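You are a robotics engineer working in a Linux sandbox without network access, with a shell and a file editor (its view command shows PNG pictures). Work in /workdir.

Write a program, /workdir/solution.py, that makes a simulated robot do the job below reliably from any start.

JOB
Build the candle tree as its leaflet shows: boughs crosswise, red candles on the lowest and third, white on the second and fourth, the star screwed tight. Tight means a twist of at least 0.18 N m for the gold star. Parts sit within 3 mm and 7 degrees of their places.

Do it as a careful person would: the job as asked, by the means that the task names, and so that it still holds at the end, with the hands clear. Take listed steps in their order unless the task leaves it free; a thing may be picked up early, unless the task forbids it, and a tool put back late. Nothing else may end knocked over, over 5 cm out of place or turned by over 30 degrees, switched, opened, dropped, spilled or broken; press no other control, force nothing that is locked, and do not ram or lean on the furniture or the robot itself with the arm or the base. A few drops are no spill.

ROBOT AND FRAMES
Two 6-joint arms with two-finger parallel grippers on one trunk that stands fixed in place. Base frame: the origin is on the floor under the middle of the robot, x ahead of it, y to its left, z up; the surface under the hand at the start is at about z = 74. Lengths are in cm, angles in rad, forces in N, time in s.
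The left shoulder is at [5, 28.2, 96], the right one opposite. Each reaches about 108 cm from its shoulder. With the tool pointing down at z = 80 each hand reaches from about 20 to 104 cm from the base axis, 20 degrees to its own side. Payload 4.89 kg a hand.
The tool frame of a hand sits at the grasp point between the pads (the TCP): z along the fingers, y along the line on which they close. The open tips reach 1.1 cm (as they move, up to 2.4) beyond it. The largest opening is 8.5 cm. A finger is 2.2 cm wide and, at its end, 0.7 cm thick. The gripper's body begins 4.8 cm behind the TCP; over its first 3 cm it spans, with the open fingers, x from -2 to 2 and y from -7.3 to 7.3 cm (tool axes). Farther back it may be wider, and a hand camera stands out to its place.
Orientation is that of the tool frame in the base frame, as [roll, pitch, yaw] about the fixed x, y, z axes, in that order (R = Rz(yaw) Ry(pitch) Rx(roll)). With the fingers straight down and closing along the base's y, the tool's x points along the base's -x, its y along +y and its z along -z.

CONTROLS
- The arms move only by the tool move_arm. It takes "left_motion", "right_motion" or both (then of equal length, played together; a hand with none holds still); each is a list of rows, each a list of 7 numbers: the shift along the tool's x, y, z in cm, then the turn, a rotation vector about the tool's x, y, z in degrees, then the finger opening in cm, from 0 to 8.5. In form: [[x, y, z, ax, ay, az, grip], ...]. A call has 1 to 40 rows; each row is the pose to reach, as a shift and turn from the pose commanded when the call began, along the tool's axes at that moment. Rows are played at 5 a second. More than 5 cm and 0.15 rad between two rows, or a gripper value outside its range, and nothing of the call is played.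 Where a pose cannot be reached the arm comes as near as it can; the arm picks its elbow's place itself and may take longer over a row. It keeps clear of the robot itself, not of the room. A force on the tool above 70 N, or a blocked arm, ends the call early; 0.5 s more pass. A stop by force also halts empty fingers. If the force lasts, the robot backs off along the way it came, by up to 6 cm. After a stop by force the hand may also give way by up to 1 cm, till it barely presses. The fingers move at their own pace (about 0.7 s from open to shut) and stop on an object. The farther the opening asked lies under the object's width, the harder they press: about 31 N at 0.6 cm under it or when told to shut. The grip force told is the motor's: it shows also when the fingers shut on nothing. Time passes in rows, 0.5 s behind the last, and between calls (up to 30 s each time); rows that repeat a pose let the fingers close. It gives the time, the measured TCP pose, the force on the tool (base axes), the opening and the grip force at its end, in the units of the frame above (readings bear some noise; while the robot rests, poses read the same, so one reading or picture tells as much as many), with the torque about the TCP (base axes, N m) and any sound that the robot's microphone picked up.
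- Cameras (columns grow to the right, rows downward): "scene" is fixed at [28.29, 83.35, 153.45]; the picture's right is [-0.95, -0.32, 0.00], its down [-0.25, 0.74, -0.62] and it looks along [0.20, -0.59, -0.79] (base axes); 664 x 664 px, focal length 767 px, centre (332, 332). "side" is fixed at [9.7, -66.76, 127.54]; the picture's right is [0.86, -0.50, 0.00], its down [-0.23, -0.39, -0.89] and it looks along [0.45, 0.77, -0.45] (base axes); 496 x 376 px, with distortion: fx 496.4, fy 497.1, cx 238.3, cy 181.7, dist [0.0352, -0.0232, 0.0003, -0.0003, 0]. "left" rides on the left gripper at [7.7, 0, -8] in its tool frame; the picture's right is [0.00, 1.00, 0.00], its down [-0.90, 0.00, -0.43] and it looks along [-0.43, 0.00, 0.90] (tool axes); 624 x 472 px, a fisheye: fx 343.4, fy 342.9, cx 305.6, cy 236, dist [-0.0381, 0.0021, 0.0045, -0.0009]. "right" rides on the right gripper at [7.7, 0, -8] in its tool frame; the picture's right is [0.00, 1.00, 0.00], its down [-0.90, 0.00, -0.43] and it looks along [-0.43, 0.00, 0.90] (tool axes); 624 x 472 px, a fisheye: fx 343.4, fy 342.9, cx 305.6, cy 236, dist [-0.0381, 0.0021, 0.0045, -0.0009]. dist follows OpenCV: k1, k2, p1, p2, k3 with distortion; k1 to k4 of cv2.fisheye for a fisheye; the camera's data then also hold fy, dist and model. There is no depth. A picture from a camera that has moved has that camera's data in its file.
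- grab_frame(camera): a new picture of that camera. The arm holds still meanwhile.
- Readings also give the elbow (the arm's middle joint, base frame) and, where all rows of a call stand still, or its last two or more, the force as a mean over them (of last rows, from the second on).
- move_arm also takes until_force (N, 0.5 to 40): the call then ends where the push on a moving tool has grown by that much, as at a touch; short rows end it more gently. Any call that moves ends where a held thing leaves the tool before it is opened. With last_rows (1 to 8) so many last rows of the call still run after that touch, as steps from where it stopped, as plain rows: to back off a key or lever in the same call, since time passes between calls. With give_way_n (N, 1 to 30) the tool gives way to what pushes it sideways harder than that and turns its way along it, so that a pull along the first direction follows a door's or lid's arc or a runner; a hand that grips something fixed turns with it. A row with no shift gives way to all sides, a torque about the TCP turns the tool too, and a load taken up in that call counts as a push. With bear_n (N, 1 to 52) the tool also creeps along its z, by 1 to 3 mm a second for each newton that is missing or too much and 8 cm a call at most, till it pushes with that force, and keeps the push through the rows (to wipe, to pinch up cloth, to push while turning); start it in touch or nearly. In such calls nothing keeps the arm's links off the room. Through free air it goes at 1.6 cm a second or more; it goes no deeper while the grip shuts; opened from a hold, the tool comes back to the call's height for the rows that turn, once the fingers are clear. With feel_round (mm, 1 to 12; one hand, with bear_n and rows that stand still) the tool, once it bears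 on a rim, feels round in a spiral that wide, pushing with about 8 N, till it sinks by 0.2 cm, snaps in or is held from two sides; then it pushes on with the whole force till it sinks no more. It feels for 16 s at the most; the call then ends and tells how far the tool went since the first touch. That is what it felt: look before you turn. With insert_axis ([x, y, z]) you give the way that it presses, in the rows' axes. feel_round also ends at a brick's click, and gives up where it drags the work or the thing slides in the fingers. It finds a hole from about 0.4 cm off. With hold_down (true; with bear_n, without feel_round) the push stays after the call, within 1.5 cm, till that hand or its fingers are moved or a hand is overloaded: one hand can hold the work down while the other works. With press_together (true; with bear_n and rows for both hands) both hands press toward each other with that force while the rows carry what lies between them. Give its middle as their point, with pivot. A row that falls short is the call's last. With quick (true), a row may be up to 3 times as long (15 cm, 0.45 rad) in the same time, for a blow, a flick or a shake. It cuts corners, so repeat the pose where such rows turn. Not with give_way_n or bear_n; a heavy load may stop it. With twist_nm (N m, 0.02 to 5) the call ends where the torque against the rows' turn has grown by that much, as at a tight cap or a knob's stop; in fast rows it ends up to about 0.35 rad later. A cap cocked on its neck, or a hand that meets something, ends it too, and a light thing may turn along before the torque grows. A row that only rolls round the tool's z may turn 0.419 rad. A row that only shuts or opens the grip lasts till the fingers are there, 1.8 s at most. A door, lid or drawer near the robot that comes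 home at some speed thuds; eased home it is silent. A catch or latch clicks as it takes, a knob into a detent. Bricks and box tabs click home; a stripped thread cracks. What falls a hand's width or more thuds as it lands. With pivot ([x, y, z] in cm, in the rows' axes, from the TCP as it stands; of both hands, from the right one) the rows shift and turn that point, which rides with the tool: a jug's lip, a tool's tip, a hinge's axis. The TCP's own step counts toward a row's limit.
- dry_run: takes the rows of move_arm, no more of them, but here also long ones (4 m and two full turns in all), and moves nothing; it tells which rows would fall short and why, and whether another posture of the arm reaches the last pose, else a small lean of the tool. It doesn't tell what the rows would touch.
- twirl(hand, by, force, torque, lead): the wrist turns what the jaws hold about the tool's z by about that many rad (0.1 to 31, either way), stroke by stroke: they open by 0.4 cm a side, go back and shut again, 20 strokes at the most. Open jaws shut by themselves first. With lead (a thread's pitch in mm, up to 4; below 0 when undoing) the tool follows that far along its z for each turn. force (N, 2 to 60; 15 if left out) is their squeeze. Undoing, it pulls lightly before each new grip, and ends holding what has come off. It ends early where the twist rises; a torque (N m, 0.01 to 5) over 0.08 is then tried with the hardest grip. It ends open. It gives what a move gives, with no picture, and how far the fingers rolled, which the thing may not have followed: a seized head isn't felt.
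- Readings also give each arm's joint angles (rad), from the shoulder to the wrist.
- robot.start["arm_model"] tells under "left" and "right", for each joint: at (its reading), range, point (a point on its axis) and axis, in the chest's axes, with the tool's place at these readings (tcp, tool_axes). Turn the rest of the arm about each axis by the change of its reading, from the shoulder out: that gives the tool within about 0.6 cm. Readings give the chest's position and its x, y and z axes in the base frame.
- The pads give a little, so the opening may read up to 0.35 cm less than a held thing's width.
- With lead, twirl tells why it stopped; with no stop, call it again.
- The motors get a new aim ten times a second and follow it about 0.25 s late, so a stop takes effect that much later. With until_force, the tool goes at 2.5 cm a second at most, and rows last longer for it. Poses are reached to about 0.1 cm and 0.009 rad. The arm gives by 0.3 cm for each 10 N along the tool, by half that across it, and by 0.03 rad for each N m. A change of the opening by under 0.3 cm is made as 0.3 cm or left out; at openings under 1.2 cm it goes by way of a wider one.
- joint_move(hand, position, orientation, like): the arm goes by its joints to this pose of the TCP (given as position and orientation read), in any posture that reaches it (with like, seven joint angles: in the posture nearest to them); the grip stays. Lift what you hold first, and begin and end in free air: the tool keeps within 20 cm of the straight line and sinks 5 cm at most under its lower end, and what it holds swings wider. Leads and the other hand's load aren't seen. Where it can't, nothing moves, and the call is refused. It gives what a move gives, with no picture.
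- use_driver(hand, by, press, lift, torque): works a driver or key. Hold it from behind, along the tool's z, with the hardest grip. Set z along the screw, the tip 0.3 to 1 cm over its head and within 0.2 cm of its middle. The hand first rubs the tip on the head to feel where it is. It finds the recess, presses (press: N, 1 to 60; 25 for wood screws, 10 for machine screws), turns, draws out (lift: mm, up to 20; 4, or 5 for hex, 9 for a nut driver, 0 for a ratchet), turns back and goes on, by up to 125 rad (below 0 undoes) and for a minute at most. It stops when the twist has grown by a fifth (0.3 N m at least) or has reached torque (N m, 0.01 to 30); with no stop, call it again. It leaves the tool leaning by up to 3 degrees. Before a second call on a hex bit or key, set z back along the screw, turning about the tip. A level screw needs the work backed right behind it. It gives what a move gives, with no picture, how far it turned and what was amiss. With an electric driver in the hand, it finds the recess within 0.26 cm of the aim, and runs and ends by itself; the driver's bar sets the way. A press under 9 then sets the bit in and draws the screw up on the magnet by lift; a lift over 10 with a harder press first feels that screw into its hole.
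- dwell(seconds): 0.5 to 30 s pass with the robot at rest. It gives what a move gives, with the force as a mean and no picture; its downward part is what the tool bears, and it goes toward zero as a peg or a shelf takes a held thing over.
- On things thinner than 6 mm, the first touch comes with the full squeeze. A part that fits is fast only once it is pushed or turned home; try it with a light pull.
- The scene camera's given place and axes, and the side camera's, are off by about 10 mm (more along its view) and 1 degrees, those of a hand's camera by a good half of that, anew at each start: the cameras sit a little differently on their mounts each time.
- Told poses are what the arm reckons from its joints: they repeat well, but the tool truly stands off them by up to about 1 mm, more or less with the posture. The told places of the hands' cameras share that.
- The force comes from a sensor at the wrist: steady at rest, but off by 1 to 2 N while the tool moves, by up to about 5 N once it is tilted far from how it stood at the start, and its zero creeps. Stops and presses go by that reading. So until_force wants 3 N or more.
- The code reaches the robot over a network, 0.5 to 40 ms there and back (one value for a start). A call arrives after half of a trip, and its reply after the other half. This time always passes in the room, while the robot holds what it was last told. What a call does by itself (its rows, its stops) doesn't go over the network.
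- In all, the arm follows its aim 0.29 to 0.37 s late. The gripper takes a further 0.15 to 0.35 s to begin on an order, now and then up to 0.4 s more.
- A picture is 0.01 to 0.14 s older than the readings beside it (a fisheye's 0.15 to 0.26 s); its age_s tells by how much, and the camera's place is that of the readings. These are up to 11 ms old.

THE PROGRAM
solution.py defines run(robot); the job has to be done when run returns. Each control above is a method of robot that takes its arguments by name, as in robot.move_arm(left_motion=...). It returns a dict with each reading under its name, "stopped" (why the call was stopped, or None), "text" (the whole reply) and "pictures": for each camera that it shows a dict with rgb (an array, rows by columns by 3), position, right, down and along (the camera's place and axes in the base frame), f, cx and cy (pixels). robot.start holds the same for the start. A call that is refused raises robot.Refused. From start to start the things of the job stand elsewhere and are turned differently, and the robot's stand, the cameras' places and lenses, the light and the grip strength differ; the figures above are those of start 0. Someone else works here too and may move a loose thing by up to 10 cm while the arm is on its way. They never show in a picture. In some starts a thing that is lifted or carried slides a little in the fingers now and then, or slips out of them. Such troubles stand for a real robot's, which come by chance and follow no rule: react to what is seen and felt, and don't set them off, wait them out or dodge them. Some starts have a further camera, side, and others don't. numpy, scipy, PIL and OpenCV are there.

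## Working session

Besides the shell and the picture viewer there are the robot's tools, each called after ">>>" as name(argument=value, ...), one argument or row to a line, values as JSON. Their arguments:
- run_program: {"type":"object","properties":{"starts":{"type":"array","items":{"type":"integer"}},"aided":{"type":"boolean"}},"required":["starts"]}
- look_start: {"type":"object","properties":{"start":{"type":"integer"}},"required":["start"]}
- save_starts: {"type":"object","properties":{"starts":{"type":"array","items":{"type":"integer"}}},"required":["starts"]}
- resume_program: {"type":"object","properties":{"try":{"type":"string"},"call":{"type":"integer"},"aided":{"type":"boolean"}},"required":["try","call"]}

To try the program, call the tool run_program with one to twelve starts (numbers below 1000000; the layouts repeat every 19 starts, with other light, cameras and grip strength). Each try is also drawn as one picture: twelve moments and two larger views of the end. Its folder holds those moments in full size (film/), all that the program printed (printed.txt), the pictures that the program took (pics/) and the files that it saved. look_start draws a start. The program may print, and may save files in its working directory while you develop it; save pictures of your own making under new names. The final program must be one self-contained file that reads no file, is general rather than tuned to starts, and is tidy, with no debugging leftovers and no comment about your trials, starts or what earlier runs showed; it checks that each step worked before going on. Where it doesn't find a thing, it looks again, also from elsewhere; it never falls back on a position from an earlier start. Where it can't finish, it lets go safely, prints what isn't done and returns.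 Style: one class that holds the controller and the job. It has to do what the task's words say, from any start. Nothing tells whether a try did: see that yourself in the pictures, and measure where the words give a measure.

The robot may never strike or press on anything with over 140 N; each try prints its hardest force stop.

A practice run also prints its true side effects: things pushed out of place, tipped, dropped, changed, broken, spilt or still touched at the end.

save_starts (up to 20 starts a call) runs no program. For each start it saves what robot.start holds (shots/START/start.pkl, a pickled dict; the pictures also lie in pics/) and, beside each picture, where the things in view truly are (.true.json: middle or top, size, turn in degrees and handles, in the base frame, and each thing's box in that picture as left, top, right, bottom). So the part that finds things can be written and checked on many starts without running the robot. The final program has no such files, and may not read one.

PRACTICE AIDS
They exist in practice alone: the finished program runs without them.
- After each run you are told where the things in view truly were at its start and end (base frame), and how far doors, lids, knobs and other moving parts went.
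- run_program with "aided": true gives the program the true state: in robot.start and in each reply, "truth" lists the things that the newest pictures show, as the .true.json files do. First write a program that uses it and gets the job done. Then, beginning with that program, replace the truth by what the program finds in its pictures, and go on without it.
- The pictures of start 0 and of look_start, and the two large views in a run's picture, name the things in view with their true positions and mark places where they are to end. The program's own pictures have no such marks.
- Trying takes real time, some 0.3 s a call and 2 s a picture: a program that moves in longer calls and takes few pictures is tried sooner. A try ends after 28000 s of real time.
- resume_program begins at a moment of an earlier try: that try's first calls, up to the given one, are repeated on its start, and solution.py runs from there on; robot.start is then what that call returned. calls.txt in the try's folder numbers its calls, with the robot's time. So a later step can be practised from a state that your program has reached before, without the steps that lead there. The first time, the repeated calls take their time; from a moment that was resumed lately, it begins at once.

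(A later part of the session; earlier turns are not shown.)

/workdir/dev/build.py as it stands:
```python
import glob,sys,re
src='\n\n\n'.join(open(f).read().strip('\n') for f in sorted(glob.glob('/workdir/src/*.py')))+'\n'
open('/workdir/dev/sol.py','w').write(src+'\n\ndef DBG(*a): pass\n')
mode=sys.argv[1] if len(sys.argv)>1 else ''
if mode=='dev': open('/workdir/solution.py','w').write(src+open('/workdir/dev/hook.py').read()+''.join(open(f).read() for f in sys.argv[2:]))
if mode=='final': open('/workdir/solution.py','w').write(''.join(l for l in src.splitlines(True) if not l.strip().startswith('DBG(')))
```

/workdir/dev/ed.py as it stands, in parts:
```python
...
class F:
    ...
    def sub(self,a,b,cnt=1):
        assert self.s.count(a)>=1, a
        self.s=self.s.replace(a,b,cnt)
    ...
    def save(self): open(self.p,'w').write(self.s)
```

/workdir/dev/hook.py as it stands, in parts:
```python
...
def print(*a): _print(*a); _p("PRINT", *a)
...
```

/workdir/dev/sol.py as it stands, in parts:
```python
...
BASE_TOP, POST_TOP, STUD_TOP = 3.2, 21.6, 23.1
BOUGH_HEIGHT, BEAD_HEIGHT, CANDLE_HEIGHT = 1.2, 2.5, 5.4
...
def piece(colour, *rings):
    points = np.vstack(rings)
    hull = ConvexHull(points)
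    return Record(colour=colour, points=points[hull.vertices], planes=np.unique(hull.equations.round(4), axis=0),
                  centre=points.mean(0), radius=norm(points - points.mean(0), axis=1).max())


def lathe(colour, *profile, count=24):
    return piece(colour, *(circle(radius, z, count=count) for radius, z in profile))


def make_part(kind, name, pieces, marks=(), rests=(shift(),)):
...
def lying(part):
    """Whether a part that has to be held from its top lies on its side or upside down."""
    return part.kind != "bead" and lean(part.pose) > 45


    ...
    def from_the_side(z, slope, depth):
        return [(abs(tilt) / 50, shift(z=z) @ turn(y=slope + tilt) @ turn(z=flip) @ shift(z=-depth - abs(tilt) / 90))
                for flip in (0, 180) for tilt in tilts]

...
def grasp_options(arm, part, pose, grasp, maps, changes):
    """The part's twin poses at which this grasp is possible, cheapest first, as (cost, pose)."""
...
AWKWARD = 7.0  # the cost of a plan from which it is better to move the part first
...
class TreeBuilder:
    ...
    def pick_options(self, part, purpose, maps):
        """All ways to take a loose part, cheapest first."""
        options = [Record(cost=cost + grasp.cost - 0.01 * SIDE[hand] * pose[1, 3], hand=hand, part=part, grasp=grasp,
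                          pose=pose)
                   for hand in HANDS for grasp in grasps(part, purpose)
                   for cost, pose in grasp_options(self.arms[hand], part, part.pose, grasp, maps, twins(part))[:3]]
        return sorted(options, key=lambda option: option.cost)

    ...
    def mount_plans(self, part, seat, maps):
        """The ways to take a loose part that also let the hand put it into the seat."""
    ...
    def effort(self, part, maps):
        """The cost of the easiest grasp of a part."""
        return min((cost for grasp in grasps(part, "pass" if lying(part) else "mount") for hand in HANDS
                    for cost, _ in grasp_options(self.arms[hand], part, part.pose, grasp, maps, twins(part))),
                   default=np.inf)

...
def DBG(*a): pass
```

```bash
cd /workdir && sed -n 1401,1900p solution.py
```

```text
            tool = top @ shift(z=0.6 + abs(tilt) / 50) @ pointing(yaw, tilt) @ shift(z=-2.4)
            tools = [tool, shift(*offset) @ tool]
            cost = abs(tilt) / 20 + sum(hazard(self.arms[hand], pose, 1.5, maps) for pose in tools)
            plans.append(Record(cost=cost, hand=hand, tools=tools))
        plan = room[cells(points + offset)].mean() > room[cells(points)].mean() + 0.4 and self.first_reachable(plans)
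        if not plan:
            return False
        self.reach_for(bough, plan, 1.5)
        if not self.move(plan.hand, shift(z=-1.2) @ plan.tools[0], step=0.1, until_force=3):
            self.move(plan.hand, shift(*offset) @ self.aim[plan.hand], step=0.3, bear_n=6)
        self.rise(plan.hand)
        return True

    def tip_over(self, part):
        """Nudges over a bough that stands on its edge. False if there is no need or no room for that."""
        if part.kind != "bough" or abs(part.pose[2, 2]) > 0.7:
            return False
        maps, plans = self.maps(part), []
        for hand, yaw, along, side in itertools.product(HANDS, (0, 180), (0, -4, 4), (-1, 1)):
            tools = [upright(part.pose @ shift(along, 0, 0.6 + side * z), 4.6) @ pointing(yaw) for z in (2.8, -0.6)]
            cost = abs(along) / 10 + sum(hazard(self.arms[hand], tool, 0, maps) for tool in tools)
            plans.append(Record(cost=cost, hand=hand, tools=tools))
        plan = self.first_reachable(plans)
        if not plan:
            return False
        self.reach_for(part, plan, 0)
        self.move(plan.hand, plan.tools[1], step=0.3, until_force=6)
        self.rise(plan.hand)
        return True

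    def reach_for(self, part, plan, opening):
        """Brings the fingertips to where they begin to push a part, which will then have to be found anew."""
        self.travel(plan.hand, shift(z=6) @ plan.tools[0], opening=opening)
        self.locate(part, [self.look(plan.hand)])
        self.descend(plan.hand, plan.tools[0])
        lose(part)

    def meeting(self, plan, grasp):
        """The pose of a part at which it can best change hands, and which of its twins the taker grasps."""
        part, taker, maps, options = plan.part, OTHER[plan.hand], self.maps(plan.part), []
        slope, changes = 45, [change for change in twins(part) if abs((change @ grasp.tool)[0, 1]) > 0.99]
        if part.kind == "bough":
            slope, changes = 90, [shift()]
        for x, y, z, change in itertools.product((46, 52, 58), range(-24, 33, 8), (14, 22, 32), changes):
            pose = shift(x, y, z) @ turn(z=90 * SIDE[taker]) @ turn(y=slope)
            points = apply(pose, part.skin[::5])
            if points[:, 2].min() > 4 and gap(maps, points, 1) >= 3:
                tools = {plan.hand: pose @ plan.grasp.tool, taker: pose @ change @ grasp.tool}
                cost = sum(hazard(self.arms[hand], shift(z=-5) @ tool @ shift(z=-back), 5, maps)
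                           for hand, tool in tools.items() for back in (0, 10))
                options.append((cost + z / 100 + 5 / (1 + apart(pose, self.stand.pose)), pose, change))
        return min(options, key=lambda option: option[0])[1:]

    def pass_over(self, part):
        """Picks up a part as it lies and gives it to the other hand, which takes it from its top."""
        plans = self.pick_options(part, "pass", self.maps(part))
        for plan in plans:
            plan.tools = [plan.pose @ plan.grasp.tool]
        plan = self.first_reachable(plans)
        if not plan:
            return False
        giver, taker = plan.hand, OTHER[plan.hand]
        grasp = grasps(placed(part, shift()), "pass")[0]
        pose, change = self.meeting(plan, grasp)
        self.pick(plan)
        self.travel(giver, pose @ plan.grasp.tool)
        self.check_held(giver, self.look(giver))
        pose = self.pose(giver) @ self.held[giver].inner @ change
        self.travel(taker, pose @ grasp.tool @ shift(-3, 0, -10), opening=grasp.opening + 1)
        views = []
        for back in (3.5, 0):
            views.append(self.look(taker))
            self.check_grip(giver)
            result = fit(part, pose, views, (0.2, 0.2, 0.15, 1, 2, 1))
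            pose = result.pose if result.score > 0.35 else pose
            self.go(taker, pose @ grasp.tool @ shift(z=-back), step=0.5, until_force=6)
        self.close(taker, placed(part, pose), grasp)
        self.held[taker].part = part
        self.release(giver)
        part.pose = None
        self.go(giver, self.aim[giver] @ shift(z=-10), step=1.5)
        self.park(giver)
        return True

    def effort(self, part, maps):
        """The cost of the easiest grasp of a part."""
        return min((cost for grasp in grasps(part, "pass" if lying(part) else "mount") for hand in HANDS
                    for cost, _ in grasp_options(self.arms[hand], part, part.pose, grasp, maps, twins(part))),
                   default=np.inf)

    def bare_table(self, maps):
        """Plan map of the distance to the nearest thing, edge of the table or place that has not been seen."""
        bare = cv2.morphologyEx(np.uint8((self.relief >= 0) & (self.relief < 1.2)), cv2.MORPH_CLOSE, disc(0.75))
        return CELL * ndimage.distance_transform_edt(cv2.erode(bare, disc(0.5), borderValue=0) * (maps[..., 0] < 0))

    def resting_places(self, part, pose, maps):
        """Copies of a part on bare spots clear of the tree, the near and roomy ones first."""
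        room, centre = self.bare_table(maps), middle(placed(part, pose))
        centred = shift(*-centre[:2], -apply(pose, part.skin)[:, 2].min()) @ pose
        spots = [spot for spot in grid(3.0).reshape(-1, 3) if room[cells(spot)] > 3.5 and spot[0] < 78]
        for spot in sorted(spots, key=lambda spot: abs(norm(spot - centre) - 12) - 4 * min(room[cells(spot)], 7)):
            for yaw in (0, 45, -45, 90, -90):
                goal = placed(part, shift(*spot) @ turn(z=yaw) @ centred)
                points = apply(goal.pose, part.skin)[:, :2]
                if room[cells(points)].min() > 2.2 and norm(points - self.stand.pose[:2, 3], axis=1).min() > 19:
                    yield goal

    def carry_plans(self, options, goal, maps, limit):
        """Those ways to take a part that also let the hand put it down at the goal, at a cost under the limit."""
        plans = []
        for option in options:
            tool = option.pose @ option.grasp.tool
            tools = [tool, goal @ inv(option.part.pose) @ tool]
            if hazard(self.arms[option.hand], tools[1], option.grasp.opening, maps) < limit:
                plans.append(Record(**vars(option), tools=tools))
        return plans

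    def set_aside(self, part, seat=None):
        """Moves a part to where it is easy to take, and to bring to the seat if one is given. False if it can't."""
        maps = self.maps(part)
        options = self.pick_options(part, "shift", maps)[:8]
        for goal in itertools.islice(self.resting_places(part, settled(part), maps), 150 if options else 0):
            plans = self.carry_plans(options, goal.pose, maps, 0.6)
            handy = plans and self.effort(goal, maps) < 2 and (
                seat is None or lying(part) or any(way.cost < AWKWARD - 1 for way in self.mount_plans(goal, seat, maps)))
            plan = handy and self.first_reachable(plans)
            if plan:
                self.pick(plan)
                self.set_down(plan.hand, plan.tools[1])
                self.cleared.append(part)
                return True
        return False

    def set_down(self, hand, tool):
        """Takes what the hand holds to a place on the table, lowers it till it touches and lets go."""
        held = self.held[hand]
        held.part.host = None
        self.travel(hand, shift(z=4) @ tool)
        drop = apply(self.aim[hand] @ held.inner, held.part.skin)[:, 2].min()
        if self.move(hand, shift(z=0.6 - drop) @ self.aim[hand], step=0.4, until_force=5):
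            self.move(hand, shift(z=-0.8) @ self.aim[hand], step=0.1, until_force=3)
        self.release(hand)
        self.rise(hand)

    def make_way(self, plan):
        """Sets aside a loose part that the tree would cover or hem in after this plan. False if there is none."""
        tree = self.tree + [placed(plan.part, plan.goal)]
        later, roof = obstacle_maps(self.clutter, tree), cv2.dilate(top_map(tree[1:]), disc(0.75))
        near = [part for part in self.things(plan.part, *self.tree, *self.cleared)
                if apart(part.pose, self.stand.pose) < 28]
        return any(self.unblock(part) for part in near
                   if roof[cells(apply(part.pose, part.skin))].max() > 0
                   or self.effort(part, later) > (5 if part.kind == "candle" else 2))

    def site_cost(self, pose, racked, margin):
        """How awkward the two lowest levels are to build on a stand at this pose; infinite if there is no room."""
        maps, costs = obstacle_maps(self.clutter, racked + [placed(self.stand, pose)]), []
        for level, model in enumerate(self.boughs[:2]):
            bough = placed(model, pose @ bough_seat(level))
            tips = apply(bough.pose, bough.skin[abs(bough.skin[:, 0]) > 7])
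            if gap(maps, tips, 0) < margin or any(norm((tips - middle(candle))[:, :2], axis=1).min() < 1.5 + margin
                                                  for candle in racked):
                return np.inf
            parts = [bough] + [placed(self.candles[0], bough.pose @ seat) for seat in cup_seats(bough)]
            costs += [self.effort(part, maps) for part in parts]
        bare = obstacle_maps(self.clutter, racked)
        trapped = any(not self.pick_options(part, "shift", maps) and self.pick_options(part, "shift", bare)
                      for part in self.things(self.stand, *racked) if apart(part.pose, pose) < 25)
        return np.inf if trapped or max(costs) > 3 - margin else sum(costs)

    def settle_stand(self):
        """Chooses the way that the lowest bough will point. If neither has room, slides the stand and gives False."""
        racked, here = self.racked(), self.stand.pose
        costs = [self.site_cost(here @ turn(z=yaw), racked, 0.5) for yaw in (0, 90)]
        if min(costs) < np.inf:
            self.stand.pose = here @ turn(z=90 * np.argmin(costs))
            return True
        maps, fixed = self.maps(self.stand), obstacle_maps(self.clutter, racked)
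        room, options = self.bare_table(fixed), self.pick_options(self.stand, "shift", maps)
        for offset in np.vstack([circle(distance, 0, count=16) for distance in (2.5, 4.5, 7, 10, 14)]):
            goal = shift(*offset) @ here
            clear = room[cells(here[:3, 3] + np.outer(np.linspace(0, 1, 9), offset))]
            if (clear[-1] < 7 or clear.min() < min(clear[0] - CELL, 7)
                    or all(self.site_cost(goal @ turn(z=yaw), racked, 1.25) == np.inf for yaw in (0, 90))):
                continue
            track = top_map([placed(self.stand, shift(*offset * share) @ here) for share in (0.25, 0.5, 0.75, 1)])
            track = cv2.dilate(track, disc(0.5))
            hit = [part for part in self.things(self.stand) if track[cells(apply(part.pose, part.skin))].max() > 0]
            if any(self.set_aside(part) for part in hit):
                return False
            plan = not hit and self.first_reachable(self.carry_plans(options, goal, maps, 3))
            if plan:
                self.post_measured = False
                self.take_hold(plan)
                tools = [shift(*offset * share) @ shift(z=z) @ self.aim[plan.hand]
                         for share, z in ((0, 0.6), (1, 0.6), (1, 0))]
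                self.move(plan.hand, *tools, step=0.3, until_force=30)
                self.release(plan.hand, 2)
                self.stand.pose = upright(self.stand.pose)
                return False
        raise RuntimeError("the stand has no room for the boughs")

    # ---- building

    def take_aim(self, hand, above):
        """Measures the tree and the held part from either side of a pose at which the part would hide the stand."""
        aside, swivel = (6, 3) if self.held[hand].part.kind == "bough" else (2.5, 1)
        maps, sights, views = self.maps(), [above @ shift(y=side * aside) for side in (-1, 1)], []
        for sight in [sight for sight in sights if self.roomy(hand, sight, maps, 1.25)] or [above]:
            self.travel(hand, sight)
            views.append(self.look(hand))
        self.check_held(hand, views[-1], swivel)
        self.locate_tree(views)

    def thread(self, hand):
        """Guides the held bough or bead down the post till it rests."""
        held, part = self.held[hand], self.held[hand].part
        floor, offset = part.seat[2, 3], np.zeros(2)

        def tool(height):
            return shift(*offset) @ at_height(self.stand.pose @ part.seat, height) @ inv(held.inner)

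        self.take_aim(hand, tool(STUD_TOP + 2.5))
        self.go(hand, tool(STUD_TOP + 2.5), tool(STUD_TOP + 0.8), step=1.5)
        free, snags, spins = self.force(hand), 0, iter((-4, 8, -12, 16, -8))
        stages = [POST_TOP - depth for depth in (0.55, 1.2, 2.5, 8, 14) if POST_TOP - depth > floor + 1] + [floor + 0.6]
        while stages and snags < 5:
            went = self.move(hand, tool(stages[0]), until_force=10, step=0.25 if stages[0] > 18 or snags else 0.5)
            height = (self.pose(hand) @ held.inner)[2, 3]
            if not went:
                self.move(hand, tool(height - 0.2), step=0.1)  # a light press tells which way the post pushes
            push = (self.force(hand) - free)[:2]
            if norm(push) > 1.2:
                offset += min(0.03 * norm(push), 0.08) * unit(push)
            elif not went and part.kind == "bough" and height > POST_TOP - 1.2:
                self.follow_tree(self.stand.pose @ turn(z=next(spins)))
            if went:
                stages.pop(0)
            else:
                snags += 1 if height > POST_TOP - 1.2 else 3  # lower down, pushing only wedges the part
                self.go(hand, tool(height + 0.6), step=0.3)
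        touched = not stages and not self.move(hand, tool(floor - 0.7), step=0.1, until_force=5)
        if not touched:
            self.post_measured = False
            self.go(hand, tool(STUD_TOP + 2.5), step=0.5)
            raise RuntimeError(f"the {part.name} does not go down the post")

    def plant(self, hand):
        """Sets the held candle into its cup. Where it catches on the rim, the bough dips and shows that."""
        held, part = self.held[hand], self.held[hand].part

        def tool(rise):
            cup = part.host.pose @ part.seat
            return upright(cup, cup[2, 3] + rise) @ inv(held.inner)

        self.travel(hand, self.lookout(hand, tool(0), 5))
        views = [self.look(hand)]
        self.locate_tree(views)
        self.locate_bough(part.host, views)
        self.go(hand, tool(5), tool(2.4), step=1.5)
        views.append(self.look(hand))
        self.check_held(hand, views[-1])
        self.locate_bough(part.host, views)
        above, below = tool(1.3), tool(0.15)
        for nudge in NUDGES[:7]:
            self.go(hand, shift(*nudge) @ above, step=0.5)
            self.move(hand, shift(*nudge) @ below, step=0.15, until_force=5)
            self.locate_bough(part.host, [self.look(hand)])
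            error = inv(part.host.pose @ part.seat) @ self.pose(hand) @ held.inner
            if error[2, 3] < 0.55:
                return
            self.go(hand, shift(*nudge) @ above, step=0.3)
        raise RuntimeError(f"the {part.name} does not go into its cup")

    def locate_bough(self, bough, views):
        """Measures a bough on the tree, where it has some play to swing and to see-saw."""
        result = fit(bough, bough.pose, views, (0.1, 0.1, 0.1, 1, 3, 3), self.things(bough))
        if result.score < 0.4:
            raise RuntimeError(f"the {bough.name} does not show on the tree")
        for part in self.tree:
            if part.host is bough:
                part.pose = result.pose @ inv(bough.pose) @ part.pose
        bough.pose = result.pose

    def crown(self, hand):
        """Sets the held star on the stud, on which it sinks till the thread begins."""
        held = self.held[hand]

        def tool(height):
            return at_height(self.stand.pose @ held.part.seat, height) @ inv(held.inner)

        self.travel(hand, self.lookout(hand, tool(STUD_TOP), 3))
        views = [self.look(hand)]
        self.locate_tree(views)
        self.go(hand, tool(STUD_TOP + 3))
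        views.append(self.look(hand))
        self.check_held(hand, views[-1], swivel=0.8)
        self.locate_tree(views)
        for nudge in NUDGES:
            self.move(hand, shift(*nudge) @ tool(STUD_TOP + 0.6), step=0.5, until_force=8)
            touched = not self.move(hand, shift(*nudge) @ tool(POST_TOP - 0.3), step=0.1, until_force=4)
            height = (self.pose(hand) @ held.inner)[2, 3]
            if touched and height < STUD_TOP - 0.5:
                return
            held.inner = held.inner @ shift(z=min(0, STUD_TOP + 0.1 - height))  # an early touch shows that it has slid
            self.go(hand, shift(*nudge) @ tool(STUD_TOP + 0.6), step=0.5)
        raise RuntimeError("the star does not go onto the stud")

    def tighten(self, star):
        """Turns the star clockwise, half a turn at a time, till the wrist feels that it is tight."""
        grasp, maps, offset = grasps(star, "mount")[0], self.maps(star), np.zeros(2)

        def tool(yaw):
            return shift(*(self.stand.pose[:2, 3] + offset), star.pose[2, 3]) @ turn(z=yaw) @ grasp.tool

        def cost(hand, yaw):
            worst = max(hazard(self.arms[hand], shift(z=rise) @ tool(yaw + angle), 8, maps)
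                        for angle in range(-15, 196, 15) for rise in (0, 6))
            return (worst + self.handicap(hand) + apart(self.aim[hand], star.pose) / 20
                    + abs(bearing(-tool(yaw + 90)[:, 0])) / 500)

        hand, last = min(itertools.product(HANDS, range(0, 360, 15)), key=lambda option: cost(*option))
        self.park(OTHER[hand])
        self.travel(hand, shift(z=6) @ tool(last + 90), opening=8)
        views = [self.look(hand)]
        self.locate_tree(views)
        seen = max((fit(star, star.pose @ turn(z=yaw), views, (0.1, 0.1, 0.2, 1, 1, 10)) for yaw in range(0, 180, 15)),
                   key=lambda result: result.score)
        yaw = bearing(seen.pose[:, 0])
        for _ in range(20):
            first = tool(last + 10 + (yaw - last - 10) % 180)
            self.go(hand, at_height(first, self.aim[hand][2, 3]), step_angle=15)
            self.descend(hand, first)
            self.set_fingers(hand, 0)
            if abs(self.width(hand) - grasp.width) < 0.4:
                self.move(hand, tool(last), step_angle=6, bear_n=7, twist_nm=TIGHT - 0.02)
            push, twist = self.force(hand), self.twist(hand)
            yaw, gripped = bearing((self.pose(hand) @ inv(grasp.tool))[:, 0]), abs(self.width(hand) - grasp.width) < 0.4
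            self.set_fingers(hand, 8)
            offset += 0.015 * np.clip(push - self.force(hand), -4, 4)[:2]
            tight = self.twist(hand) - twist >= TIGHT
            if tight or not gripped:
                break
        star.pose = shift(*star.pose[:3, 3]) @ turn(z=yaw)
        self.rise(hand, 6)
        if not gripped and seen.score < 0.5:
            self.remount(star)
        if not (gripped and tight):
            raise RuntimeError("the star is not tight")
        return True

    def sits(self, part, views):
        """Whether the pictures show a part in its seat."""
        views = nearest_views(views, (part.host.pose @ part.seat)[:3, 3], 7) or views
        if part.host is not self.stand:
            self.locate_bough(part.host, views)
        goal = part.host.pose @ part.seat
        floor = goal[2, 3] + (1.2 if part.kind == "candle" else -1)
        result = fit(part, goal, views, (0.1, 0.1, 0.4, 3, 3, 3), self.things(part), floor=floor)
        error = inv(goal) @ result.pose
        return result.score > 0.5 and norm(error[:3, 3]) < (0.9 if part.kind == "star" else 0.35) and lean(error) < 6

    def confirm(self, part, views):
        """Counts a part as mounted if it sits in its seat, and as lost if not. The star is judged by touch."""
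        if views and not self.sits(part, views):
            lose(part)
            return False
        if views:
            part.pose = part.host.pose @ part.seat
        self.loose = [other for other in self.loose if other is not part]
        self.tree.append(part)
        return True

    def add(self, name, host, seat):
        """Works toward getting a part of this name into a seat, given in the frame of the part that carries it.

        Gives the part once it is there."""
        for hand, held in self.held.items():
            if held:
                held.tries -= 1
                if held.tries <= 0 or held.part.name != name:
                    self.put_away(hand)
        if self.failures in (4, 7, 10):
            for part in self.things(*self.tree):
                if part.name == name:
                    self.distrust(part)
        count = len(self.tree)
        self.search(name)
        if len(self.tree) > count:
            return self.tree[-1]
        if self.stand.pose is None:
            raise RuntimeError("no stand was found")
        if not self.post_measured:
            self.measure_post()
        if not any(self.held.values()) and (count > 1 or self.settle_stand()):
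            self.fetch(name, host.pose @ seat)
        hand = next((hand for hand in HANDS if self.held[hand]), None)
        return hand and self.mount_part(hand, host, seat)

    def mount_part(self, hand, host, seat):
        """Puts the held part into its seat and lets go. Gives the part if it then sits there."""
        held, part = self.held[hand], self.held[hand].part
        goal, grip = host.pose @ seat, inv(held.inner)
        options = self.seat_options(hand, part, goal, grip, held.width, self.maps())
        plan = self.first_reachable([Record(cost=cost, hand=hand, seat=seat @ change, tools=[goal @ change @ grip])
                                     for cost, change in options])
        if not plan:
            held.tries = 0
            raise RuntimeError(f"there is no room to mount the {part.name} as it is held")
        part.host, part.seat = host, plan.seat
        {"candle": self.plant, "star": self.crown}.get(part.kind, self.thread)(hand)
        self.release(hand)
        self.rise(hand)
        return self.confirm(part, [] if part.kind == "star" else [self.look(hand)]) and part

    def put_away(self, hand):
        """Sets what the hand holds on a bare spot, with that side up from which it is held."""
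        held, maps, grip = self.held[hand], self.maps(), inv(self.held[hand].inner)
        rest = max(held.part.rests, key=lambda rest: lean(rest @ grip))
        yaw = bearing(self.aim[hand][:, 1]) - bearing((rest @ grip)[:, 1])
        for goal in self.resting_places(held.part, shift(*self.aim[hand][:2, 3]) @ turn(z=yaw) @ rest, maps):
            if hazard(self.arms[hand], goal.pose @ grip, held.width + 1.2, maps) < 1:
                return self.set_down(hand, goal.pose @ grip)
        raise RuntimeError(f"there is no place to lay the {held.part.name} down")

    def persist(self, step, *details):
        """Repeats a step till it gives a result, or till there have been too many setbacks."""
        self.failures, self.balks, self.trim, self.cleared = 0, dict.fromkeys(HANDS, 0), 0.0, []
        for _ in range(30):
            for arm in self.arms.values():
                arm.barred.clear()
            try:
                result = step(*details)
                if result:
                    return result
            except self.setbacks as setback:
                self.failures += 1
                if self.failures > 12:
                    raise
                print(f"Trying again: {setback}.")
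        raise RuntimeError("the work makes no headway")

    def remount(self, part):
        """Puts back a part that has fallen off the tree."""
        self.tree = [other for other in self.tree if other is not part]
        self.loose.append(part)
        lose(part)
        self.persist(self.add, part.name, part.host, part.seat)

    def inspect(self):
        """Looks the tree over and puts back any candle that has left its cup. True if all were in place."""
        views = self.look_round(self.stand.pose)
        self.locate_tree(views)
        strays = [part for part in self.tree if part.kind == "candle" and not self.sits(part, views)]
        for part in strays:
            self.remount(part)
        return not strays

    def build(self):
        self.persist(self.prepare)
        for level, (bough, (_, colour)) in enumerate(zip(self.boughs, LEAFLET)):
            self.persist(self.add, bough.name, self.stand, bough_seat(level))
            self.persist(self.add, "bead", self.stand, bough_seat(level) @ shift(z=BOUGH_HEIGHT))
            for seat in cup_seats(bough) if colour else ():
                self.persist(self.add, colour + " candle", bough, seat)
        self.persist(self.tighten, self.persist(self.add, "star", self.stand, bough_seat(len(LEAFLET))))
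        self.persist(self.inspect)

    def withdraw(self, hand):
        """Lays down what the hand still holds and takes it clear of the work."""
        if self.held[hand]:
            self.put_away(hand)
        self.park(hand)
        return True

    def run(self):
        try:
            self.build()
            print("The candle tree is built and its star is tight.")
        except self.setbacks as setback:
            print(f"The job is not done: {setback}. Not on the tree:", ", ".join(part.name for part in self.loose) or "-")
        finally:
            for hand in sorted(HANDS, key=lambda hand: bool(self.held[hand])):
                try:
                    self.persist(self.withdraw, hand)
                except self.setbacks as setback:
                    print(f"The {hand} hand is not clear of the work: {setback}.")


def run(robot):
    TreeBuilder(robot).run()
```

```bash
cd /workdir && cp -r src src_bak_047 && cat dev/ed.py && awk 'length>120 {print FNR": "$0}' solution.py && cat > /tmp/unused.py <<'E'
import ast,sys,collections,re
src=open('/workdir/solution.py').read()
t=ast.parse(src)
words=collections.Counter(re.findall(r'[A-Za-z_][A-Za-z_0-9]*',src))
for n in ast.walk(t):
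    if isinstance(n,(ast.FunctionDef,ast.ClassDef)) and words[n.name]<2: print('unused def',n.name)
for n in t.body:
    if isinstance(n,ast.Assign):
        for x in ast.walk(n.targets[0]):
            if isinstance(x,ast.Name) and words[x.id]<2: print('unused const',x.id)
    if isinstance(n,(ast.Import,ast.ImportFrom)):
        for a in n.names:
            if words[a.asname or a.name]<2: print('unused import',a.name)
for f in ast.walk(t):
    if isinstance(f,ast.FunctionDef):
        st={x.id for x in ast.walk(f) if isinstance(x,ast.Name) and isinstance(x.ctx,ast.Store)}
        ld={x.id for x in ast.walk(f) if isinstance(x,ast.Name) and isinstance(x.ctx,ast.Load)}
        ar={a.arg for a in f.args.args+f.args.kwonlyargs}
        u=(st|ar)-ld-{'_'}
        if u: print(f.name,f.lineno,u)
attrs_s={x.attr for x in ast.walk(t) if isinstance(x,ast.Attribute) and isinstance(x.ctx,ast.Store)}|{k.arg for x in ast.walk(t) if isinstance(x,ast.Call) and getattr(x.func,'id','')=='Record' for k in x.keywords if k.arg}
attrs_l={x.attr for x in ast.walk(t) if isinstance(x,ast.Attribute) and isinstance(x.ctx,ast.Load)}
print('attrs never read',attrs_s-attrs_l)
E
python /tmp/unused.py; grep -n "DBG" src/*.py | wc -l
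```

```text
import re
class F:
    def __init__(self,p): self.p='/workdir/src/'+p.replace('.py','')+'.py'; self.s=open(self.p).read()
    def sub(self,a,b,cnt=1):
        assert self.s.count(a)>=1, a
        self.s=self.s.replace(a,b,cnt)
    def method(self,name,new):
        m=re.search(r'    def %s\(.*?(?=\n    def |\n    # ----|\n\ndef run)'%name,self.s,re.S); assert m,name
        self.s=self.s[:m.start()]+(new.strip('\n')+'\n' if new else '')+self.s[m.end()+(0 if new else 1):]
    def func(self,name,new):
        m=re.search(r'^def %s\(.*?(?=\n\n(?:def |@|# ---)|\Z)'%name,self.s,re.S|re.M); assert m,name
        self.s=self.s[:m.start()]+new.strip('\n')+'\n'+self.s[m.end():]
    def save(self): open(self.p,'w').write(self.s)
387:                                         piece("wood", *post), lathe("any", (0.27, POST_TOP), (0.27, STUD_TOP), count=12)])
905:         width, ways = (2.7, from_the_side(0.5, 83.3, 1.4)) if part.kind == "star" else (1.3, from_the_side(1.1, 90, 1.95))
1384:             return len(self.pick_options(part, "shift", maps) + ([] if seat is None else self.mount_plans(part, seat, maps)))
1525:                 seat is None or lying(part) or any(way.cost < AWKWARD - 1 for way in self.mount_plans(goal, seat, maps)))
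1881:             print(f"The job is not done: {setback}. Not on the tree:", ", ".join(part.name for part in self.loose) or "-")
unused def __init__
unused const CANDLE_HEIGHT
grasp_options 914 {'part'}
attrs never read set()
31
```

```bash
cd /workdir/dev && grep -n "CANDLE_HEIGHT\|grasp_options" *.py | grep -v "^sol.py\|^e.py" ; cat > e.py <<'E'
from ed import F
f=F('3_parts')
f.sub("BOUGH_HEIGHT, BEAD_HEIGHT, CANDLE_HEIGHT = 1.2, 2.5, 5.4","BOUGH_HEIGHT, BEAD_HEIGHT = 1.2, 2.5")
f.sub('''    return make_part("stand", "stand", [lathe("red", (6.47, 0), (6.47, 2.2), (5.3, BASE_TOP), count=48),
                                        piece("wood", *post), lathe("any", (0.27, POST_TOP), (0.27, STUD_TOP), count=12)])
''','''    base = lathe("red", (6.47, 0), (6.47, 2.2), (5.3, BASE_TOP), count=48)
    stud = lathe("any", (0.27, POST_TOP), (0.27, STUD_TOP), count=12)
    return make_part("stand", "stand", [base, piece("wood", *post), stud])
''')
f.save()
f=F('5_plan')
f.sub('''    elif purpose != "mount" and lying(part):
        width, ways = (2.7, from_the_side(0.5, 83.3, 1.4)) if part.kind == "star" else (1.3, from_the_side(1.1, 90, 1.95))
''','''    elif purpose != "mount" and lying(part):
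        width, *hold = (2.7, 0.5, 83.3, 1.4) if part.kind == "star" else (1.3, 1.1, 90, 1.95)
        ways = from_the_side(*hold)
''')
f.sub("def grasp_options(arm, part, pose, grasp, maps, changes):","def grasp_options(arm, pose, grasp, maps, changes):")
f.sub('"""The part\'s twin poses at which this grasp','"""A part\'s twin poses at which this grasp')
f.save()
f=F('6_job')
f.sub("grasp_options(self.arms[hand], part, ","grasp_options(self.arms[hand], ",9)
f.sub('''            return len(self.pick_options(part, "shift", maps) + ([] if seat is None else self.mount_plans(part, seat, maps)))
''','''            direct = [] if seat is None else self.mount_plans(part, seat, maps)
            return len(direct + self.pick_options(part, "shift", maps))
''')
f.sub('''            handy = plans and self.effort(goal, maps) < 2 and (
                seat is None or lying(part) or any(way.cost < AWKWARD - 1 for way in self.mount_plans(goal, seat, maps)))
''','''            handy = plans and self.effort(goal, maps) < 2
            if handy and seat is not None and not lying(part):
                handy = any(way.cost < AWKWARD - 1 for way in self.mount_plans(goal, seat, maps))
''')
f.sub('''            print(f"The job is not done: {setback}. Not on the tree:", ", ".join(part.name for part in self.loose) or "-")
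''','''            print(f"The job is not done: {setback}.")
            if self.loose:
                print("Not on the tree:", ", ".join(part.name for part in self.loose))
''')
f.save()
E
python e.py; grep -n -B3 -A3 "return best$" ../src/4_fit.py; grep -n "grasp_options" ../src/*.py; grep -n "DBG" ../src/*.py
```

```text
sol_old.py:339:BOUGH_HEIGHT, BEAD_HEIGHT, CANDLE_HEIGHT = 1.2, 2.5, 5.4
sol_old.py:855:def grasp_options(arm, part, pose, grasp, maps, changes):
sol_old.py:1197:                   for cost, pose in grasp_options(self.arms[hand], part, part.pose, grasp, maps, twins(part))[:3]]
sol_old.py:1269:        for cost, pose in grasp_options(self.arms[hand], part, seat, grasp, maps, changes):
sol_old.py:1359:                    for cost, _ in grasp_options(self.arms[hand], part, part.pose, grasp, maps, twins(part))),
t8.py:12:    t=time.time(); print(k,part.name,[(lambda o: round(o[0][0]+g.cost,2) if o else None)(grasp_options(A['left'],part,st.pose@shift(z=z+3.7*k),g,M,twins(part))) for g in grasps(part,'mount')],round(time.time()-t,2))
112-             for reaches in ((8, 6, 4, 3, 3), (40, 30, 20, 14, 9, 6, 4, 3), (3, 3, 3))]
113-    best = max(tries, key=lambda result: result.score + 0.02 * (result is tries[0]))
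114-    DBG("fit", part, pose, views, best, others, floor)
115:    return best
116-
117-
118-def align(part, pose, views, spread, others, floor, pivot, reaches):
../src/5_plan.py:169:def grasp_options(arm, pose, grasp, maps, changes):
../src/6_job.py:353:                   for cost, pose in grasp_options(self.arms[hand], part.pose, grasp, maps, twins(part))[:3]]
../src/6_job.py:429:        for cost, pose in grasp_options(self.arms[hand], seat, grasp, maps, changes):
../src/6_job.py:578:                    for cost, _ in grasp_options(self.arms[hand], part.pose, grasp, maps, twins(part))),
../src/4_fit.py:114:    DBG("fit", part, pose, views, best, others, floor)
../src/4_fit.py:271:        DBG("cand", model.name, round(lean(rest)), spot[:2, 3], max((round(f.score, 2), round(f.marks, 2)) for f in fits))
../src/6_job.py:76:            DBG("move", self, hand, self.aim[hand], error, options)
../src/6_job.py:116:        DBG("dry", reply["text"])
../src/6_job.py:183:        DBG("look", self, view)
../src/6_job.py:224:            DBG("cal", hand, as_vector(self.mount[hand]), rise)
../src/6_job.py:259:        DBG("stock", self, scene)
../src/6_job.py:294:        DBG("locate", part.name, round(result.score, 2), round(result.marks, 2), round(newest.score, 2))
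../src/6_job.py:307:        DBG("tree", self, result)
../src/6_job.py:334:        DBG("post", self)
../src/6_job.py:342:        DBG("held", self, hand, as_vector(inv(view.tool @ held.inner) @ result.pose), result)
../src/6_job.py:370:                DBG("unreachable", plan.hand, tool[:3, 3])
../src/6_job.py:414:        DBG("closed", self, hand, part)
../src/6_job.py:458:        DBG("plan", name, len(plans), plan and (plan.hand, round(plan.cost, 2), [as_vector(t @ inv(pointing())) for t in plan.tools]))
../src/6_job.py:495:        DBG("drag", bough.name, offset, plan.hand, plan.cost)
../src/6_job.py:514:        DBG("tip", part.name, plan.hand, plan.cost)
../src/6_job.py:564:            DBG("pass", as_vector(inv(pose) @ result.pose), result.score)
../src/6_job.py:619:                DBG("aside", part.name, middle(goal), round(plan.cost, 2))
../src/6_job.py:661:        DBG("costs", np.array(costs), trapped)
../src/6_job.py:668:        DBG("site", costs)
../src/6_job.py:687:                DBG("aside", "stand", goal[:3, 3], plan.cost)
../src/6_job.py:728:            DBG("thread", went, round(height, 2), self.force(hand) - free, offset, self.twist(hand))
../src/6_job.py:739:        DBG("seated", touched, round((self.pose(hand) @ held.inner)[2, 3] - floor, 2), self.force(hand) - free)
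../src/6_job.py:767:            DBG("planted", self, hand, nudge, as_vector(error))
../src/6_job.py:776:        DBG("bough", as_vector(inv(bough.pose) @ result.pose), round(result.score, 2), round(result.marks, 2))
../src/6_job.py:802:            DBG("star down", touched, nudge, height, self.force(hand))
../src/6_job.py:830:        DBG("staryaw", yaw, bearing(star.pose[:, 0]), seen.score)
../src/6_job.py:839:            DBG("stroke", _, self.pose(hand)[:3, 3], bearing(self.pose(hand)[:, 0]), push, twist, self.reading["stopped"])
../src/6_job.py:843:            DBG("  twist", self.twist(hand) - twist, offset, self)
../src/6_job.py:864:        DBG("sits", part.name, as_vector(error), round(result.score, 2), round(result.marks, 2))
../src/6_job.py:876:        DBG("added", self, part)
```

```bash
cd /workdir/dev && cat > e.py <<'E'
from ed import F
f=F('4_fit')
f.sub('''    best = max(tries, key=lambda result: result.score + 0.02 * (result is tries[0]))
    DBG("fit", part, pose, views, best, others, floor)
    return best
''','''    return max(tries, key=lambda result: result.score + 0.02 * (result is tries[0]))
''')
f.save()
E
python e.py; cd .. && python dev/build.py final && python /tmp/unused.py; awk 'length>120 {print FNR": "$0}' solution.py; grep -n "DBG\|open(\|pickle" solution.py; cd dev; time OMP_NUM_THREADS=1 timeout 550 python sim.py "[0]" $(cat ALL | tr ' ' '\n' | head -3) 2>&1 | tail -8; cat rep.py | head -50
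```

```text
unused def __init__
attrs never read set()
011_start0 s0  n=19 rows 2762 cpu 32: aside star [ 53. -20.]
012_start1 s0  n=19 rows 3101 cpu 31: aside bead [38. -8.]; aside star [74. -8.]
015_start2 s0  n=19 rows 2961 cpu 31: aside 14 cm bough [65. 46.]; aside bead [38. -2.]; OUT left 18 cm bough [48. 39.  6.] ['take_hold', 'descend']; OUT left 18 cm bough [48. 39.  5.] ['take_hold', 'descend']; OUT left 18 cm bough [48. 39.  6.] ['fetch', 'pick']
import sys,glob,re,numpy as np
def nums(l): return [float(x) for x in re.findall(r'-?\d+\.?\d*',l)]
for d in sorted(sum([glob.glob(f'/workdir/runs/{a}*') for a in sys.argv[1:]],[])):
    try: L=open(d+'/log.txt').read().replace('array','').splitlines()
    except OSError: print(d,'no log'); continue
    out=[]; low={}; last=''; n=0; cur=''; tw=[]
    def lo(k,v): low[k]=min(low.get(k,9),v)
    for l in L:
        w=l.split()
        if not w or ' = ' in l: continue
        if w[0]=='ADDED': n+=1; last=l[l.rfind(' t '):]
        elif w[0]=='plan':
            cur=' '.join(w[1:3]); m=re.search(r"', (-?[\d.]+),",l)
            if not m or float(m.group(1))>3.2: out.append(f'#{n} '+l[:l.find(', [')][:50])
        elif w[0] in('PRINT','aside','HEARD','moved'): out.append(f'#{n} '+l[:110].replace('PRINT Trying again: ','!'))
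        elif w[0]=='stock' and not l.startswith('stock []'): out.append(f'#{n} '+l[:80])
        elif w[0]=='dry': out.append(f'#{n} dry')
        elif l.startswith('thread False'): out.append(f'#{n} snag {w[2]}')
        elif w[0]=='thread': lo('push',-np.hypot(*nums(l)[1:3]).round(1))
        elif w[0]=='seated' and abs(nums(l)[0])>0.15: out.append(f'#{n} '+l[:20])
        elif w[0]=='planted' and nums(l)[5]>0.4: out.append(f'#{n} rise {nums(l)[5]}')
        elif w[0]=='locate': lo('loc.'+(w[1] if 'bough' not in l else 'bough'),nums(l)[-3]); lo('newest',nums(l)[-1])
        elif w[0]=='tree':
            x=nums(l); lo('tree',x[2])
            if len(x)>3: lo('treeerr',-np.hypot(*x[3:5]).round(2))
        elif w[0]=='bough': lo('bough',nums(l)[-2])
        elif w[0]=='held':
            x=nums(l); lo('held',x[6])
            if max(map(abs,x[:3]))>0.2 or max(map(abs,x[3:6]))>2: out.append(f'#{n} slid {x[:6]}')
        elif w[0]=='pass': lo('pass',nums(l)[-1])
        elif w[0]=='sits':
            x=nums(l)[-8:]; lo('sits',x[6])
            if max(map(abs,x[:3]))>0.22 or max(map(abs,x[3:5]))>3 or x[6]<0.6: out.append(f'#{n} '+l[:75])
        elif l.startswith('star down'): out.append(f'star {nums(l)[3]}')
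        elif w[0]=='twist': tw.append(nums(l)[0])
    ded=[]
    for o in out:
        if ded and ded[-1][0]==o: ded[-1][1]+=1
        else: ded.append([o,1])
    print('==',d.split('/')[-1],n,last,'twist',len(tw),tw[-3:]); print('  ',' '.join(f'{k}={abs(v)}' for k,v in low.items()))
    print('  ',re.sub(' +',' ','; '.join(o+(f' x{c}' if c>1 else '') for o,c in ded[:30])))
real	1m4.425s
user	1m33.142s
sys	0m0.985s
```

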